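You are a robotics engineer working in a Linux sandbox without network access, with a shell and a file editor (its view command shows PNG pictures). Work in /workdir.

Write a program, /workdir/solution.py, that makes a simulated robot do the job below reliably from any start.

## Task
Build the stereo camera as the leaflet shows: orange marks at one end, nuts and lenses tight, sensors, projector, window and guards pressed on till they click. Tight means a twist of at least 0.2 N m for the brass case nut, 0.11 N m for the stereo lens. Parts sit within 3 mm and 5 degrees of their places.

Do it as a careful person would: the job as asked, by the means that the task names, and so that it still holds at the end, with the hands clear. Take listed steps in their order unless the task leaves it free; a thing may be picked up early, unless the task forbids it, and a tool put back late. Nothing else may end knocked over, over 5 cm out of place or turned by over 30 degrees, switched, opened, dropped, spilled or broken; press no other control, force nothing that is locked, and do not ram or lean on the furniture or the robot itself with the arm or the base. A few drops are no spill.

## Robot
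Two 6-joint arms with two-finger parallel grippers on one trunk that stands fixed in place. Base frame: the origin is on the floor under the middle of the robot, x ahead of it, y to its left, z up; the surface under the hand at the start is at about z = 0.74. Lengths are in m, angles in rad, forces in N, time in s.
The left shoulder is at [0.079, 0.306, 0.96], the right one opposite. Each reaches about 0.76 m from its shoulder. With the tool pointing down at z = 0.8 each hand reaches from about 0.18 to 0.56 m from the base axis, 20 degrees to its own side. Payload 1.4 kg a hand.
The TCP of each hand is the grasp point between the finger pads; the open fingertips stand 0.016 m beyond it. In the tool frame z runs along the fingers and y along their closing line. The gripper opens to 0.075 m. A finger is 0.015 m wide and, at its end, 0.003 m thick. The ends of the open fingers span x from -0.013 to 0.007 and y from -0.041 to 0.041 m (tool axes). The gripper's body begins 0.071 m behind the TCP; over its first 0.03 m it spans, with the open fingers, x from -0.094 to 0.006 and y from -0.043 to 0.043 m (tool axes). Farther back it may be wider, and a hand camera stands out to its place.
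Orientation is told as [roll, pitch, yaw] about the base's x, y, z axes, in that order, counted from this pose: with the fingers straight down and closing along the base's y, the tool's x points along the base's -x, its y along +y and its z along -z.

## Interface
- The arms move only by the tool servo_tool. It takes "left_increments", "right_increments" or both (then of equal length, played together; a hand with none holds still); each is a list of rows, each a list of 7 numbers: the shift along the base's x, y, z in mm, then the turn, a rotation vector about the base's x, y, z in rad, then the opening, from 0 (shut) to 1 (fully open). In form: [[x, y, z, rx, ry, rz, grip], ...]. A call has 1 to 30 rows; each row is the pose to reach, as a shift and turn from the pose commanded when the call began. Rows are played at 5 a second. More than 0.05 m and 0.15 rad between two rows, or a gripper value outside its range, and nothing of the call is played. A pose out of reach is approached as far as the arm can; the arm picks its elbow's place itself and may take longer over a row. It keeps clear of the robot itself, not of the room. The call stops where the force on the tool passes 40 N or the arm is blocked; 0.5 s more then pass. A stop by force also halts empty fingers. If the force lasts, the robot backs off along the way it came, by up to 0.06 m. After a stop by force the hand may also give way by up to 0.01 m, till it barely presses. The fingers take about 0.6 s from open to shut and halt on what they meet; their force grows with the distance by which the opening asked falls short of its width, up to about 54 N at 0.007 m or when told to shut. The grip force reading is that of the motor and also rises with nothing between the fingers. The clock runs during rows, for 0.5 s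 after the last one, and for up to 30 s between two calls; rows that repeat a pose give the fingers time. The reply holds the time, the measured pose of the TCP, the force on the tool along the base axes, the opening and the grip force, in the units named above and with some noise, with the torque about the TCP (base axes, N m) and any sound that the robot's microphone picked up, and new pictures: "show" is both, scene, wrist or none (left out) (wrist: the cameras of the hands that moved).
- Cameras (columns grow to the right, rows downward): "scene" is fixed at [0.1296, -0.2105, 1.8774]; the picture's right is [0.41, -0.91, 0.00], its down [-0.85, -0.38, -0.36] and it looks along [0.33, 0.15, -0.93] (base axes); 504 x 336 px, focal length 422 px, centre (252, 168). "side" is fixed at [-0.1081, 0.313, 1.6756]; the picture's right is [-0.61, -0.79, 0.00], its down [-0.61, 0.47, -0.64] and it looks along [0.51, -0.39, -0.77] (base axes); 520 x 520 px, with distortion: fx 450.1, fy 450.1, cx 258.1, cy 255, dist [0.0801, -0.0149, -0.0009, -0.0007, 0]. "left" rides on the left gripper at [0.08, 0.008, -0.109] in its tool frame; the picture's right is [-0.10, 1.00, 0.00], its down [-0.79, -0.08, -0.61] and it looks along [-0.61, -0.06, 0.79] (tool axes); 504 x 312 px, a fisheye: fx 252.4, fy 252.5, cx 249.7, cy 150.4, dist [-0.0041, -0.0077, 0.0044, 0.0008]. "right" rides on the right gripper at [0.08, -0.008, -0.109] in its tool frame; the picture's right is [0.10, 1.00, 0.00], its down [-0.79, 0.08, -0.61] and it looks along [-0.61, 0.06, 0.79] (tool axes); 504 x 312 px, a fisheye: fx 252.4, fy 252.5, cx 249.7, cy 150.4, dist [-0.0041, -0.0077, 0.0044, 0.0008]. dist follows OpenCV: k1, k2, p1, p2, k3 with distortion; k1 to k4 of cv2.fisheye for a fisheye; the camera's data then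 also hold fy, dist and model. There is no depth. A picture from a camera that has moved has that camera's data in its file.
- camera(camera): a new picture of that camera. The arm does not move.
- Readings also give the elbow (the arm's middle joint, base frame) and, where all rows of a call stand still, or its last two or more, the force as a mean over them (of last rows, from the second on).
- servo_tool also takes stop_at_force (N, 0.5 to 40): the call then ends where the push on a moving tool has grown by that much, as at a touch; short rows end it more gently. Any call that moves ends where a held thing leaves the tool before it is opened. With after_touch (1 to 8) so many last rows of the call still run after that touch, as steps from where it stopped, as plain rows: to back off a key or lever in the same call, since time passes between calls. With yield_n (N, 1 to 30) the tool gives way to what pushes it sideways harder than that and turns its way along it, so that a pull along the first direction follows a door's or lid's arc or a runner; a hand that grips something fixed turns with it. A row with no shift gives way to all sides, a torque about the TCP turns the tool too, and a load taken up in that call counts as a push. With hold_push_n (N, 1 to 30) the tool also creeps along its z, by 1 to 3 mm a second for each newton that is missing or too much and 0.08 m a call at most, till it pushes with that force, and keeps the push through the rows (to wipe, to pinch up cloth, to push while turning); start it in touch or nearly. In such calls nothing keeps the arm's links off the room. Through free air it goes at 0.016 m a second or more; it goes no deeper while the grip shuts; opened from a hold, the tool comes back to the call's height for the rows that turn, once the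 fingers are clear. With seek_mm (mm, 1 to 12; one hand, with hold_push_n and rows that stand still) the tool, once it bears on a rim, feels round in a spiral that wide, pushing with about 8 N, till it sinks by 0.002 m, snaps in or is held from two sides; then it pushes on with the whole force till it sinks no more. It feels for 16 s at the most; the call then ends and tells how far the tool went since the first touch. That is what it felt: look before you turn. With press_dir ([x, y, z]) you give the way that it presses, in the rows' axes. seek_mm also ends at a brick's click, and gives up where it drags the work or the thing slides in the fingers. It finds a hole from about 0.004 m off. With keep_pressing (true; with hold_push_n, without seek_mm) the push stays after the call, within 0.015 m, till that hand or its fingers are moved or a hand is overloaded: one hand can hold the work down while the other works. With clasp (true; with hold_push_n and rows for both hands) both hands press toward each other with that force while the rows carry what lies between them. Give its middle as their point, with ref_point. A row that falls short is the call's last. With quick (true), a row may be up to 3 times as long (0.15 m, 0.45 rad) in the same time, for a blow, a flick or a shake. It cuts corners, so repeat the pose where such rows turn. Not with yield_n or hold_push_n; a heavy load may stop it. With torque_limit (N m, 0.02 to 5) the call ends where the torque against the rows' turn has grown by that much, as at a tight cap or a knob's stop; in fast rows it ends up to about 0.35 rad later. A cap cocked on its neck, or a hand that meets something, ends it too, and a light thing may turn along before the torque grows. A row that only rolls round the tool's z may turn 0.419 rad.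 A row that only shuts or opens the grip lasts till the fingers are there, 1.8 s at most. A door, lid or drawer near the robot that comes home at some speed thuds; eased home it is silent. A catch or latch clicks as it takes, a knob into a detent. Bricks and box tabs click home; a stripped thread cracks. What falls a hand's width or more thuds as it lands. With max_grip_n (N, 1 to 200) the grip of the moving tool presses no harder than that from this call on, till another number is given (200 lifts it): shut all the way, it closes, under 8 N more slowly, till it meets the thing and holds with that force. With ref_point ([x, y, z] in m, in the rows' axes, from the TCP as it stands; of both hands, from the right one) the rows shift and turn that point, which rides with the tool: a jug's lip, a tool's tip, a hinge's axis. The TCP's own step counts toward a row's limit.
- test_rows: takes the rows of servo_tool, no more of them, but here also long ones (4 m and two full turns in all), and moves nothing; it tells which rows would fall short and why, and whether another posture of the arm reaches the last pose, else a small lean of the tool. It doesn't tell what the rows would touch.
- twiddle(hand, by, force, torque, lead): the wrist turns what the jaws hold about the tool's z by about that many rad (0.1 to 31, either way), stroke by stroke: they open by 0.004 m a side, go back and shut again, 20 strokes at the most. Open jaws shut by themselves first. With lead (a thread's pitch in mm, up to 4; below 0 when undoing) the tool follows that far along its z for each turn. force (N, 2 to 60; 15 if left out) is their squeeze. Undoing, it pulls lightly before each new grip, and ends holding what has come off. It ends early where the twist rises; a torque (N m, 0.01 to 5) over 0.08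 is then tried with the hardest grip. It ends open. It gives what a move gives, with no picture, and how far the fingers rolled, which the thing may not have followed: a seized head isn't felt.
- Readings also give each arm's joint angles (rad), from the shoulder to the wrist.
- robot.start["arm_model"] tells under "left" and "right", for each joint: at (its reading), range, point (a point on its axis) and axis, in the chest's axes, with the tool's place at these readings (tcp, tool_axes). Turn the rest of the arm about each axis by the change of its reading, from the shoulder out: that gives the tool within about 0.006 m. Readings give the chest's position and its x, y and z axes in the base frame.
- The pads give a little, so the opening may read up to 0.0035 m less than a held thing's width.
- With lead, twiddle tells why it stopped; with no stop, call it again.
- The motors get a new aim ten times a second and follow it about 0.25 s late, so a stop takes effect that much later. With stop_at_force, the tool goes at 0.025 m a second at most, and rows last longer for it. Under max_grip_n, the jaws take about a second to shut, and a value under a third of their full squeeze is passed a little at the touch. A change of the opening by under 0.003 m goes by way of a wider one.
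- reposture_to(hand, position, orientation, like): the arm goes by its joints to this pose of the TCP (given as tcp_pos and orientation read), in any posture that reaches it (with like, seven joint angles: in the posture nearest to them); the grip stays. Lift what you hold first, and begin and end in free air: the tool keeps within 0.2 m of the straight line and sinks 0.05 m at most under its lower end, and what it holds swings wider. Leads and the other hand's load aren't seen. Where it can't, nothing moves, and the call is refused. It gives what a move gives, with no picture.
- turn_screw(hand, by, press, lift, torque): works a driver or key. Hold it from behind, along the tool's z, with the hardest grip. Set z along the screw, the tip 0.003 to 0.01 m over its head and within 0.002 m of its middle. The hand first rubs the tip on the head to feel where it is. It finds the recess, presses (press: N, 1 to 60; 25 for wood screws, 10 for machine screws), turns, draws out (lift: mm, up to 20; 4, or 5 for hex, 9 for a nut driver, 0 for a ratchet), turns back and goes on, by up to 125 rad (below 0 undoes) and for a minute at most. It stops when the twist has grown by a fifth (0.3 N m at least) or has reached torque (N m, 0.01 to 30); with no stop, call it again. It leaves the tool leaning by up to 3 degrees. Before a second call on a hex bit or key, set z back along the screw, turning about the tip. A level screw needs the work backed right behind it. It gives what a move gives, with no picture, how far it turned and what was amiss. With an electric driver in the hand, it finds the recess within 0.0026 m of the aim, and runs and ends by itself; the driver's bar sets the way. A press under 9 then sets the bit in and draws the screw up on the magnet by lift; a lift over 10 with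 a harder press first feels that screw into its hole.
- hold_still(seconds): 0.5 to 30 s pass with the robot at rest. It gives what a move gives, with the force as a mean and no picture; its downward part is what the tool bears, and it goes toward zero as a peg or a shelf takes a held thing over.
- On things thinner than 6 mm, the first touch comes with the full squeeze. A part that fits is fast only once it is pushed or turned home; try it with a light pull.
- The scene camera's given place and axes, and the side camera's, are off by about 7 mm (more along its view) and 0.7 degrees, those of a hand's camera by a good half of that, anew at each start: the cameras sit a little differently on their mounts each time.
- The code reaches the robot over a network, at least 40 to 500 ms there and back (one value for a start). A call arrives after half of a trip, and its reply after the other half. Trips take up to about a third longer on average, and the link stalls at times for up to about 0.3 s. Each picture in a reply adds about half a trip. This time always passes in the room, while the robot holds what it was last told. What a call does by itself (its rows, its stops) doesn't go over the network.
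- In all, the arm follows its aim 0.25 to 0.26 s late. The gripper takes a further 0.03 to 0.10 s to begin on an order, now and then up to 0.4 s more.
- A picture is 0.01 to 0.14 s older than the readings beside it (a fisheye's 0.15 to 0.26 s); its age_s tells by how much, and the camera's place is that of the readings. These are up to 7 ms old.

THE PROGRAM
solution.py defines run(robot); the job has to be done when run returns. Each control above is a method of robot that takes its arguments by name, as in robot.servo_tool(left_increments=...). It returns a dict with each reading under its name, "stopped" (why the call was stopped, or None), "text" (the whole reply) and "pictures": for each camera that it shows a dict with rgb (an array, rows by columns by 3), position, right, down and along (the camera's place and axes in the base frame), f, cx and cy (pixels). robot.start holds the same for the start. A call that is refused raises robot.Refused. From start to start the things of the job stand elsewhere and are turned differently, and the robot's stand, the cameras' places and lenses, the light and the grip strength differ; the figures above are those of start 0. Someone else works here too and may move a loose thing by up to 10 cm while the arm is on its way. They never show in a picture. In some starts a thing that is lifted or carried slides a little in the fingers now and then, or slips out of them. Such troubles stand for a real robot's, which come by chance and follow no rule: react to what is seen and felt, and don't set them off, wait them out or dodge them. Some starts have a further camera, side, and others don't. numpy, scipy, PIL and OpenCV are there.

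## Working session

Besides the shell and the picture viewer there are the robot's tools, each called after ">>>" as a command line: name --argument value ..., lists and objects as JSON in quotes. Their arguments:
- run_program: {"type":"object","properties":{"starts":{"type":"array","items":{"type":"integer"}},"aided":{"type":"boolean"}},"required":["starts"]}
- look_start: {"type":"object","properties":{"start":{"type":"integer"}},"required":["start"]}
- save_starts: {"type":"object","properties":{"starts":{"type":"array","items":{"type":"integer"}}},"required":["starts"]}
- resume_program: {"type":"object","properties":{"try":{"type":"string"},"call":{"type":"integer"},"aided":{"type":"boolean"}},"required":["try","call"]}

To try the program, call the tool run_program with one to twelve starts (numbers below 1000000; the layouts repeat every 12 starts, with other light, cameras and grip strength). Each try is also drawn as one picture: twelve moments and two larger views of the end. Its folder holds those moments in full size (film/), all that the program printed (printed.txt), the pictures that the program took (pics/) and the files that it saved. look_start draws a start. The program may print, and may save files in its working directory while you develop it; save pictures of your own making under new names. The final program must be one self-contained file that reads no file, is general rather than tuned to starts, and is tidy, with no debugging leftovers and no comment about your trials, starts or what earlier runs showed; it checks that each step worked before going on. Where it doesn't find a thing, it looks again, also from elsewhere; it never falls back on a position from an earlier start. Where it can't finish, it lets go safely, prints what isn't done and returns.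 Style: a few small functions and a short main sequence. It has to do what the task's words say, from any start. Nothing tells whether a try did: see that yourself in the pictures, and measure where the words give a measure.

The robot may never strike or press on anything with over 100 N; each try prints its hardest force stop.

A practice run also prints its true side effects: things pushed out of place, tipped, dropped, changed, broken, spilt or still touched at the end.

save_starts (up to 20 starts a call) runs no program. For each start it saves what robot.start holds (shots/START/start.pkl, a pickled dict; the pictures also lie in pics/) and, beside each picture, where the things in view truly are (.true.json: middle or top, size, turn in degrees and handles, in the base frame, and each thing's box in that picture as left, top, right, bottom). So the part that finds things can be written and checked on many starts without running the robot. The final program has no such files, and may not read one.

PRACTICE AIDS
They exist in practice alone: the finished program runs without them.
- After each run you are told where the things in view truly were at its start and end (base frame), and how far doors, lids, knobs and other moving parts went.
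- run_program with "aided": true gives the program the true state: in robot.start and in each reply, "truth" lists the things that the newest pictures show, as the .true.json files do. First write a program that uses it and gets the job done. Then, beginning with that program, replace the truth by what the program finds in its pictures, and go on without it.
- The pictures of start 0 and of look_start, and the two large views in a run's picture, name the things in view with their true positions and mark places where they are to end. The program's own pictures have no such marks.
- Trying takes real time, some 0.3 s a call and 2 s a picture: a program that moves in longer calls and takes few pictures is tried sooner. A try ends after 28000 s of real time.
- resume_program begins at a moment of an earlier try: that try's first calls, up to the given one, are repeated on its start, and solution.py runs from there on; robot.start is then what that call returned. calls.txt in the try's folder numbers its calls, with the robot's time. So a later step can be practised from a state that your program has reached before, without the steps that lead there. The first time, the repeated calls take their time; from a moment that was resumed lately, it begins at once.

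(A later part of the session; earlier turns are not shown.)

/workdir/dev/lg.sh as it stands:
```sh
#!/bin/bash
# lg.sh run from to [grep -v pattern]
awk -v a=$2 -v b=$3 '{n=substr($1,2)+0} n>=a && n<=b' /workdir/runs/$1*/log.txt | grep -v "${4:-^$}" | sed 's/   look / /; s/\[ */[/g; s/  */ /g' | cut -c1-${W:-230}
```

View /workdir/view/a.png

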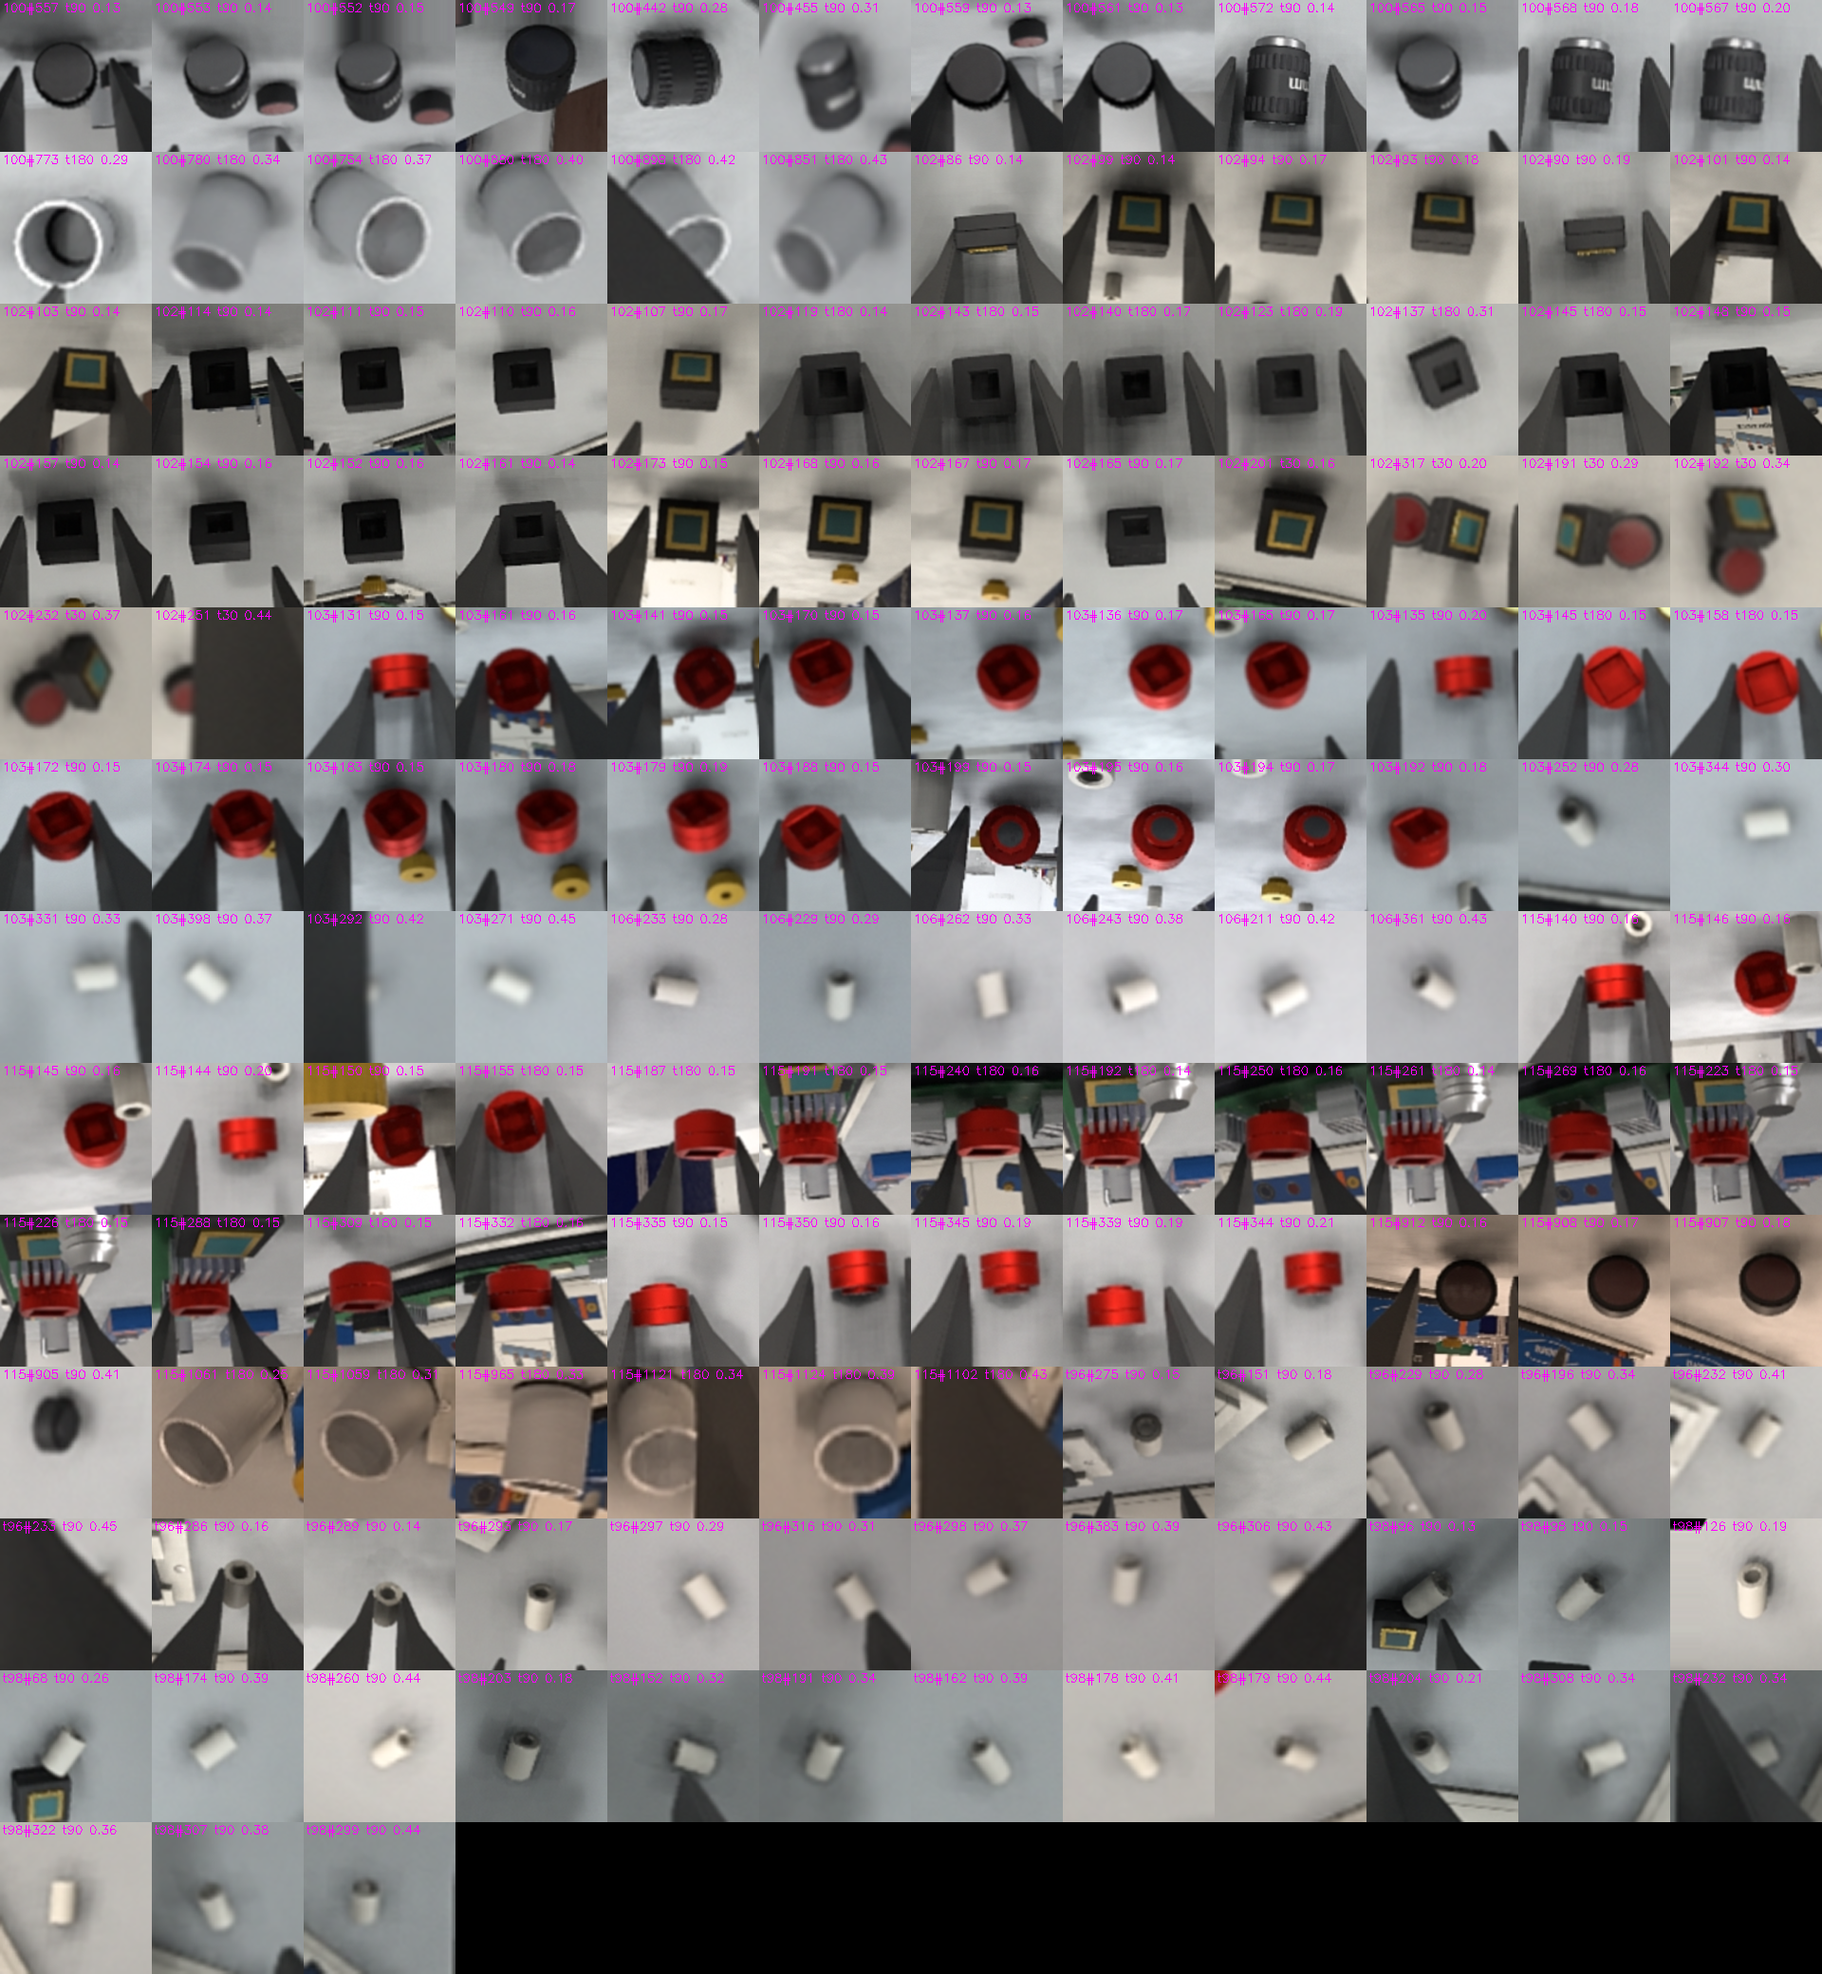

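```bash
cd /workdir; W=200 dev/lg.sh 027_start102 49 130 | grep -v "scan_long.*w7[45]\|try_entry\|push_home" | cut -c1-200; grep -n "admit\|reach" runs/027_start103/log.txt | tail -5 | cut -c1-200;  grep -n "admit\|reach" runs/027_start106/log.txt | tail -3 | cut -c1-200; W=200 dev/lg.sh 027_start115 332 345
```

```text
#49 150s <#49 the sensor slipped out of the fingers>
#49 150s forget sensor B[-111.0 -22.8 94.8 y-6.1 t0.3]T? free_hands
#49 150s PICK sensor B[-408.2 -49.0 0.2 y115.1 t0.0]T[-408 -48 0 y-65 t0] left merit 0.83 grip x0
#50 153s scan_long l(0.468 0.381 0.819 y24 t22) lag[2.4 0.5 0.1] F[-2.1 -0.2 0.6] Mz0.07 w43.7 sensor B[-408.2 -49.0 0.2 y114.8 t0.0]T[-408 -48 0 y-65 t0] pro92/114 sen100/121 spa97/87
#51 156s straddle l(0.471 0.383 0.788 y24 t22) lag[-1.2 -0.4 -2.7] F[0.1 0.4 1.2] Mz0.04 w43.7 sensor B[-408.2 -49.0 0.2 y114.7 t0.0]T[-408 -48 0 y-65 t0] pro100/52 sen100/128 spa88/60
#55 160s straddle l(0.470 0.383 0.760 y24 t22) lag[-0.8 0. -1.2] F[-0.1 0.6 0.8] Mz-0.02 w43.7 sensor B[-408.2 -49.0 0.2 y114.6 t0.0]T[-408 -48 0 y-65 t0] sen100/105
#57 164s pick_up l(0.469 0.383 0.797 y24 t22) lag[1.7 -0.5 3.5] F[4.1 0.6 -0.2] Mz0.00 w27.1 sensor B[-408.4 -49.7 37.4 y24.3 t0.3]T[-408 -49 37 y-66 t0] pro100/127 sen*100/67 spa91/83
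#57 164s picked l(0.469 0.383 0.797 y24 t22) lag[1.7 -0.5 3.5] F[4.1 0.6 -0.2] Mz0.00 w27.1 sensor B[-408.4 -49.7 37.4 y24.3 t0.3]T[-408 -49 37 y-66 t0]
#58 169s hover_over l(0.517 0.041 0.839 y-0 t22) lag[-0.6 -0.9 -1.6] F[-1.3 1.1 1.2] Mz-0.03 w27.1 sensor B[-64.2 1.8 79.5 y0.1 t0.3]T[-64 3 79 y-90 t0] pla89/433 boa93/157 sen*100/67 spa100/35
#69 183s entry True [0. 0.] 3
#70 185s !! None heard: snap
#71 186s home False click
#74 190s is_seated l(0.512 0.038 0.823 y-3 t21) lag[1.2 0.6 5.1] F[0.1 0.5 -0.9] Mz-0.04 w32.0 sensor B[-62.4 -0.2 19.0 y-2.6 t0.2]T[-63 0 19 y-93 t0] pla86/398 boa96/163 sen93/107 spa71/40
#74 190s SEATED True sensor B[-61.8 -0.0 19.0 y-0.1 t0.2]T[-63 0 19 y-93 t0]
#75 194s admit sensor B[-168.8 2.7 16.4 y-2.1 t180.0]T[-168 4 0 y-1 t0] [0.525, 0.144] q0.81 s0.94
#75 194s PICK sensor B[-168.8 2.7 16.4 y-2.1 t180.0]T[-168 4 0 y-1 t0] left merit 0.78 grip x0
#76 201s scan_long l(0.526 0.153 0.817 y-93 t49) lag[-0.5 0.5 -1.3] F[-0.7 -0.8 -0.3] Mz-0.02 w43.6 sensor B[-169.5 3.4 16.4 y-1.7 t180.0]T[-168 4 0 y-1 t0] pla91/385 she85/60 boa88/127 gua100/79 win7
#77 204s straddle l(0.527 0.154 0.786 y-92 t49) lag[-0.1 -0.8 -2.1] F[0.3 -0.8 -0.3] Mz-0.03 w43.6 sensor B[-169.7 3.5 16.3 y-1.6 t180.0]T[-168 4 0 y-1 t0] pla89/272 boa72/88 sen95/42 sen98/54 nut89/9
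#81 208s straddle l(0.527 0.154 0.759 y-92 t49) lag[1.2 -0.6 -1.6] F[-3.1 0.7 0.9] Mz0.02 w43.6 sensor B[-169.8 3.6 16.3 y-1.6 t180.0]T[-168 4 0 y-1 t0] pla92/97 boa58/18 sen92/24 nut78/53 spa100/30 s
#83 212s pick_up l(0.526 0.154 0.795 y-92 t49) lag[3.1 -0.7 5.5] F[-0.2 0. -0.9] Mz0.01 w27.1 sensor B[-170.3 2.9 51.5 y-1.4 t179.4]T[-168 4 35 y-1 t1] pla93/236 boa68/30 nut97/105 spa96/45 spa72/67
#83 212s picked l(0.526 0.154 0.795 y-92 t49) lag[3.1 -0.7 5.5] F[-0.2 0. -0.9] Mz0.01 w27.1 sensor B[-170.3 2.9 51.5 y-1.4 t179.4]T[-168 4 35 y-1 t1]
#83 212s SET DOWN [0.391, 0.138] 60
#85 220s scan_long l(0.392 0.135 0.821 y-120 t-40) lag[-1. -0.3 -0.2] F[0. 0.2 0.1] Mz0.00 w27.1 sensor B[-161.0 -128.7 71.9 y6.3 t90.8]T[-168 -124 55 y8 t89] pla92/446 she!73/16 boa91/155 sen94/103 s
#86 226s set_down l(0.390 0.135 0.779 y-120 t-41) lag[0.7 -0. -0.7] F[0.8 -0.2 1.2] Mz0.03 w27.1 sensor B[-162.0 -131.8 30.8 y52.5 t90.0]T[-168 -127 15 y34 t90] pla92/270 boa94/102 sen95/98 sen*!65/15
#90 232s set_down l(0.386 0.134 0.809 y-119 t-40) lag[0.9 -2.3 4. ] F[-0.2 -0.2 -1.3] Mz0.00 w43.9 sensor B[-160.1 -133.3 14.0 y-154.3 t90.0]T[-166 -129 0 y-12 t90] pla88/355 boa95/141 sen96/104 sen97
#90 232s PICK sensor B[-160.1 -133.3 14.0 y-154.3 t90.0]T[-166 -129 0 y-12 t90] right merit 0.94 grip x0
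#93 246s scan_long r(0.395 0.136 0.823 y60 t22) lag[-2.6 0.5 -3.8] F[-2.3 -4.4 0. ] Mz-0.07 w43.8 sensor B[-160.1 -133.5 14.0 y-154.3 t90.0]T[-166 -129 0 y-12 t90] pla89/177 boa97/92 pro92/78 sen97/10
#94 249s straddle r(0.393 0.138 0.802 y60 t22) lag[-1.7 1. -5.6] F[-1.3 -2.6 0.4] Mz-0.08 w43.8 sensor B[-160.1 -133.5 14.1 y-155.3 t90.0]T[-166 -129 0 y-12 t90] pla90/184 boa100/75 sen99/99 sen100/72
#99 255s straddle r(0.389 0.138 0.760 y60 t22) lag[-1.1 0.8 -4.1] F[-2. -1.3 1.2] Mz-0.06 w43.8 sensor B[-160.1 -133.5 14.1 y-155.6 t90.0]T[-166 -129 0 y-12 t90] pla81/157 boa80/78 sen100/21 sen100/72
#101 258s pick_up r(0.388 0.137 0.794 y60 t21) lag[1.1 1.5 6.8] F[-0.1 -0.3 -1.3] Mz-0.02 w26.8 sensor B[-159.6 -135.5 48.5 y-45.6 t90.7]T[-165 -131 34 y-66 t90] pla89/188 boa100/74 sen99/74 sen*100/2
#101 258s picked r(0.388 0.137 0.794 y60 t21) lag[1.1 1.5 6.8] F[-0.1 -0.3 -1.3] Mz-0.02 w26.8 sensor B[-159.6 -135.5 48.5 y-45.6 t90.7]T[-165 -131 34 y-66 t90]
#101 258s SET DOWN [0.35, 0.087] 120
#102 264s scan_long r(0.349 0.089 0.815 y120 t22) lag[0.7 0.6 3.5] F[2.2 2.9 0.2] Mz-0.03 w26.8 sensor B[-110.6 -172.8 69.4 y1.8 t90.3]T[-116 -175 55 y-99 t90] pla96/46 pro98/107 sen*100/24 nut91/89 s
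#103 266s set_down r(0.350 0.090 0.778 y120 t22) lag[-0.2 -1. -2.2] F[-0.3 1.5 -0.1] Mz-0.04 w26.8 sensor B[-111.5 -171.2 32.2 y113.8 t90.0]T[-117 -173 18 y177 t90] pla93/50 sen*100/25 nut92/97 spa80/
#107 273s set_down r(0.345 0.083 0.804 y120 t21) lag[1.4 1.5 3.7] F[0.8 0.8 -1. ] Mz0.01 w43.9 sensor B[-106.3 -174.3 14.1 y-156.3 t90.0]T[-112 -177 0 y45 t90] pla85/56 sen100/72 nut91/91 spa93/43
#107 273s PICK sensor B[-106.3 -174.3 14.1 y-156.3 t90.0]T[-112 -177 0 y45 t90] left merit 0.96 grip x0
#110 286s scan_long l(0.338 0.101 0.815 y-59 t48) lag[1.2 -1.3 1.3] F[-1.4 1.5 1.5] Mz0.03 w43.9 sensor B[-106.2 -174.1 14.1 y-156.6 t90.0]T[-112 -177 0 y45 t90] pla90/302 she95/157 boa94/95 gua100/67
#111 289s straddle l(0.339 0.098 0.797 y-60 t49) lag[0.5 0.6 -1.8] F[0.1 0.3 1.4] Mz-0.02 w43.9 sensor B[-106.3 -174.0 14.1 y-156.3 t90.0]T[-112 -177 0 y45 t90] pla83/257 boa87/81 sen59/71 nut83/74 sp
#114 293s straddle l(0.341 0.099 0.760 y-60 t49) lag[-0.6 0.2 -1.4] F[0.6 -0.2 1.7] Mz0.01 w43.9 sensor B[-106.3 -174.0 14.1 y-156.9 t90.0]T[-112 -177 0 y45 t90] pla74/142 boa59/23 sen!49/53 nut62/38 
#116 297s pick_up l(0.338 0.099 0.798 y-60 t49) lag[2.3 -1.3 1.9] F[-0.6 0. -2.1] Mz0.00 w26.9 sensor B[-107.4 -175.4 52.7 y121.0 t89.6]T[-113 -178 39 y-117 t90] pla85/194 boa91/93 sen*!31/26 nut79/75
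#116 297s picked l(0.338 0.099 0.798 y-60 t49) lag[2.3 -1.3 1.9] F[-0.6 0. -2.1] Mz0.00 w26.9 sensor B[-107.4 -175.4 52.7 y121.0 t89.6]T[-113 -178 39 y-117 t90]
#116 297s SET DOWN [0.345, 0.194] 0
#118 304s scan_long l(0.346 0.189 0.815 y-90 t-40) lag[0.7 0.3 -0.2] F[-0.3 0.1 0.8] Mz0.02 w26.8 sensor B[-216.8 -178.2 58.2 y91.4 t1.0]T[-217 -177 55 y-179 t179] pla92/224 boa95/39 sen96/81 sen*!33/
#119 310s set_down l(0.345 0.189 0.773 y-90 t-41) lag[0.5 0. -0.1] F[0.1 1.4 0.2] Mz0.02 w26.8 sensor B[-217.5 -179.5 16.4 y91.2 t0.2]T[-217 -178 13 y-179 t180] pla95/181 boa96/49 sen79/23 sen*!30/25 
#123 316s set_down l(0.345 0.186 0.807 y-90 t-40) lag[0.4 -0.3 2.8] F[1.3 -1.2 -1.3] Mz-0.01 w44.0 sensor B[-215.4 -178.9 0.3 y91.4 t0.0]T[-215 -177 0 y-179 t180] pla92/215 boa98/39 sen!32/35 nut100/6
#123 316s forget sensor B[-215.4 -178.9 0.3 y91.4 t0.0]T[-215 -177 0 y-179 t180] set_down
#124 322s admit sensor B[118.0 -150.9 16.4 y-89.6 t180.0]T? [0.367, -0.141] q0.88 s0.75
#124 322s forget window B[119.3 -151.8 0.1 y88.1 t0.0]T[119 -151 0 y-20 t0] scan
#124 322s PICK sensor B[118.0 -150.9 16.4 y-89.6 t180.0]T? right merit 0.96 grip x0
#126 332s scan_long r(0.359 -0.144 0.817 y-1 t49) lag[-0.6 0.6 -1.5] F[0.7 -0.1 1.7] Mz0.03 w43.9 sensor B[118.0 -150.9 16.4 y-89.6 t180.0]T? pla87/317 she89/210 boa85/139 gua96/221 gua89/171 len93/77
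#126 332s forget sensor B[118.0 -150.9 16.4 y-89.6 t180.0]T? pick_up
#126 332s <#126 the sensor is no longer where it lay>
#128 341s admit sensor B[117.0 -151.4 16.4 y-92.7 t180.0]T? [0.367, -0.14] q0.89 s0.77
#128 341s PICK sensor B[117.0 -151.4 16.4 y-92.7 t180.0]T? right merit 0.96 grip x0
#130 351s scan_long r(0.358 -0.143 0.819 y-4 t49) lag[0.5 1.1 -2.7] F[0.6 0.1 0.7] Mz0.02 w43.9 sensor B[117.0 -151.4 16.4 y-92.8 t180.0]T? pla87/313 she87/204 boa85/138 gua92/211 gua90/191 len88/112 
#130 351s forget sensor B[117.0 -151.4 16.4 y-92.8 t180.0]T? pick_up
#130 351s <#130 the sensor is no longer where it lay>
317:#359 1429s admit sensor B[359.3 -262.0 16.2 y-89.9 t180.0]T? [0.298, -0.33] q0.79 s0.83
344:#391 1676s admit sensor B[359.5 -261.7 16.2 y-89.9 t180.0]T? [0.298, -0.33] q0.79 s0.82
358:#407 1788s admit sensor B[88.8 -195.9 16.3 y-94.0 t180.0]T? [0.366, -0.06] q0.87 s0.78
362:#409 1804s admit spacer B[-135.5 220.1 7.0 y-153.1 t90.0]T? [0.784, 0.162] q0.42 s0.78
364:#409 1804s <#409 the spacer is out of reach>
298:#330 1393s admit window B[284.3 -114.7 0.1 y90.4 t0.0]T[284 -114 0 y10 t0] [0.363, -0.358] q0.86 s0.77
305:#337 1440s admit window B[-227.9 -203.4 0.3 y90.4 t0.0]T? [0.278, 0.155] q0.78 s0.84
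311:#342 1480s admit nut B[-229.0 -202.8 0.3 y90.6 t0.0]T[-229 -202 0 y-52 t0] [0.279, 0.156] q0.75 s1.00
#332 936s pick_up l(0.462 0.038 0.794 y-22 t49) lag[2.8 -1.5 6.4] F[2.2 -0.7 -1.4] Mz0.00 w27.5 projector B[-4.9 -92.9 53.2 y68.7 t179.3]T[-5 -92 34 y35 t179] pla80/265 boa84/136 pro*68/26 win86/75 se
#332 936s picked l(0.462 0.038 0.794 y-22 t49) lag[2.8 -1.5 6.4] F[2.2 -0.7 -1.4] Mz0.00 w27.5 projector B[-4.9 -92.9 53.2 y68.7 t179.3]T[-5 -92 34 y35 t179]
#332 936s SET DOWN [0.432, 0.091] 60
#334 946s scan_long l(0.433 0.093 0.815 y-120 t-40) lag[0.4 -2.3 5.6] F[-0.3 0.3 -1.1] Mz0.05 w27.5 projector B[-63.7 -127.9 68.2 y-93.0 t90.1]T[-72 -123 47 y-119 t90] pla92/443 boa75/129 gua72/29 pro
#335 950s set_down l(0.432 0.092 0.778 y-120 t-40) lag[-0.5 -0.7 0.1] F[-1.2 2.4 0.9] Mz0.03 w27.5 projector B[-62.0 -128.6 30.6 y-18.1 t90.2]T[-70 -124 9 y-119 t91] pla94/280 boa90/94 pro*67/32 sen94
#339 958s set_down l(0.428 0.091 0.804 y-120 t-39) lag[0.3 -1.8 5.6] F[-0.2 -0.7 -1.4] Mz0.01 w44.6 projector B[-60.1 -131.3 14.6 y-151.1 t90.0]T[-69 -126 -6 y-120 t90] pla92/374 boa71/120 pro92/57 se
#339 958s PICK projector B[-60.1 -131.3 14.6 y-151.1 t90.0]T[-69 -126 -6 y-120 t90] left merit 0.78 grip x0
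#340 964s !! stopped in row 17 (left hand): the force on the tool passed its limit at 40 N (the readings are from after the stop); the commanded pose is now the measured one stopped in row 17 (left ha
#344 980s scan_long l(0.433 0.110 0.827 y60 t-42) lag[7.3 -4. -5.1] F[-2. 0. 0.3] Mz0.02 w44.6 projector B[-60.1 -131.3 14.6 y-151.2 t90.0]T[-69 -126 -6 y-120 t90] pla93/273 she97/158 boa58/53 gua83/1
#345 985s straddle l(0.432 0.111 0.801 y60 t-42) lag[7.2 -4.4 -5. ] F[-0.8 -0.4 1. ] Mz-0.01 w44.6 projector B[-60.0 -131.4 14.6 y-151.1 t90.0]T[-69 -126 -6 y-120 t90] pla93/270 boa64/58 pro96/75 sen9
```

```bash
cd /workdir; ls; ls dev dev/src; wc -l dev/src/*.py; cat dev/mk.sh
```

```text
dev
log.txt
pics
runs
shots
solution.py
start0
view
dev:
ba.py
ba2.py
calls.py
core.py
dbg.py
drop.py
e0.py
e1.py
e2.py
e3.py
e4.py
e5.py
e6.py
e7.py
e8.py
fit.py
inhand.pkl
k0.py
kin.py
lags.py
layout0.pkl
layout1.pkl
layout10.pkl
layout11.pkl
layout2.pkl
layout3.pkl
layout4.pkl
layout5.pkl
layout6.pkl
layout7.pkl
layout8.pkl
layout9.pkl
lg.sh
mk.sh
mock.py
models.py
mont.py
p1.py
replay.py
show.py
solution_018.py
src
src_v1
src_v2
src_v3
src_v4
src_v5
src_v6
sub.py
t1.py
t10.py
t11.py
t12.py
t13.py
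t14.py
t15.py
t16.py
t2.py
t20.py
t21.py
t22.py
t23.py
t24.py
t25.py
t26.py
t27.py
t28.py
t29.py
t3.py
t30.py
t31.py
t32.py
t33.py
t34.py
t35.py
t36.py
t4.py
t40.py
t41.py
t42.py
t43.py
t44.py
t45.py
t46.py
t47.py
t48.py
t49.py
t5.py
t50.py
t51.py
t52.py
t53.py
t54.py
t55.py
t56.py
t6.py
t7.py
t8.py
t9.py
x1.py
x2.py
x3.py
x4.py
x_ring.py
xlib.py
zoom.py

dev/src:
a_geometry.py
b_shapes.py
c_vision.py
d_belief.py
e_arm.py
e_find.py
f_plan.py
g_cell.py
h_job.py
  168 dev/src/a_geometry.py
  150 dev/src/b_shapes.py
  188 dev/src/c_vision.py
  238 dev/src/d_belief.py
  156 dev/src/e_arm.py
  129 dev/src/e_find.py
  180 dev/src/f_plan.py
  220 dev/src/g_cell.py
  407 dev/src/h_job.py
 1836 total
#!/bin/bash
cd /workdir; cat dev/src/[a-y]_*.py dev/dbg.py "$@" > solution.py; python -c "import ast;ast.parse(open('solution.py').read())"
```

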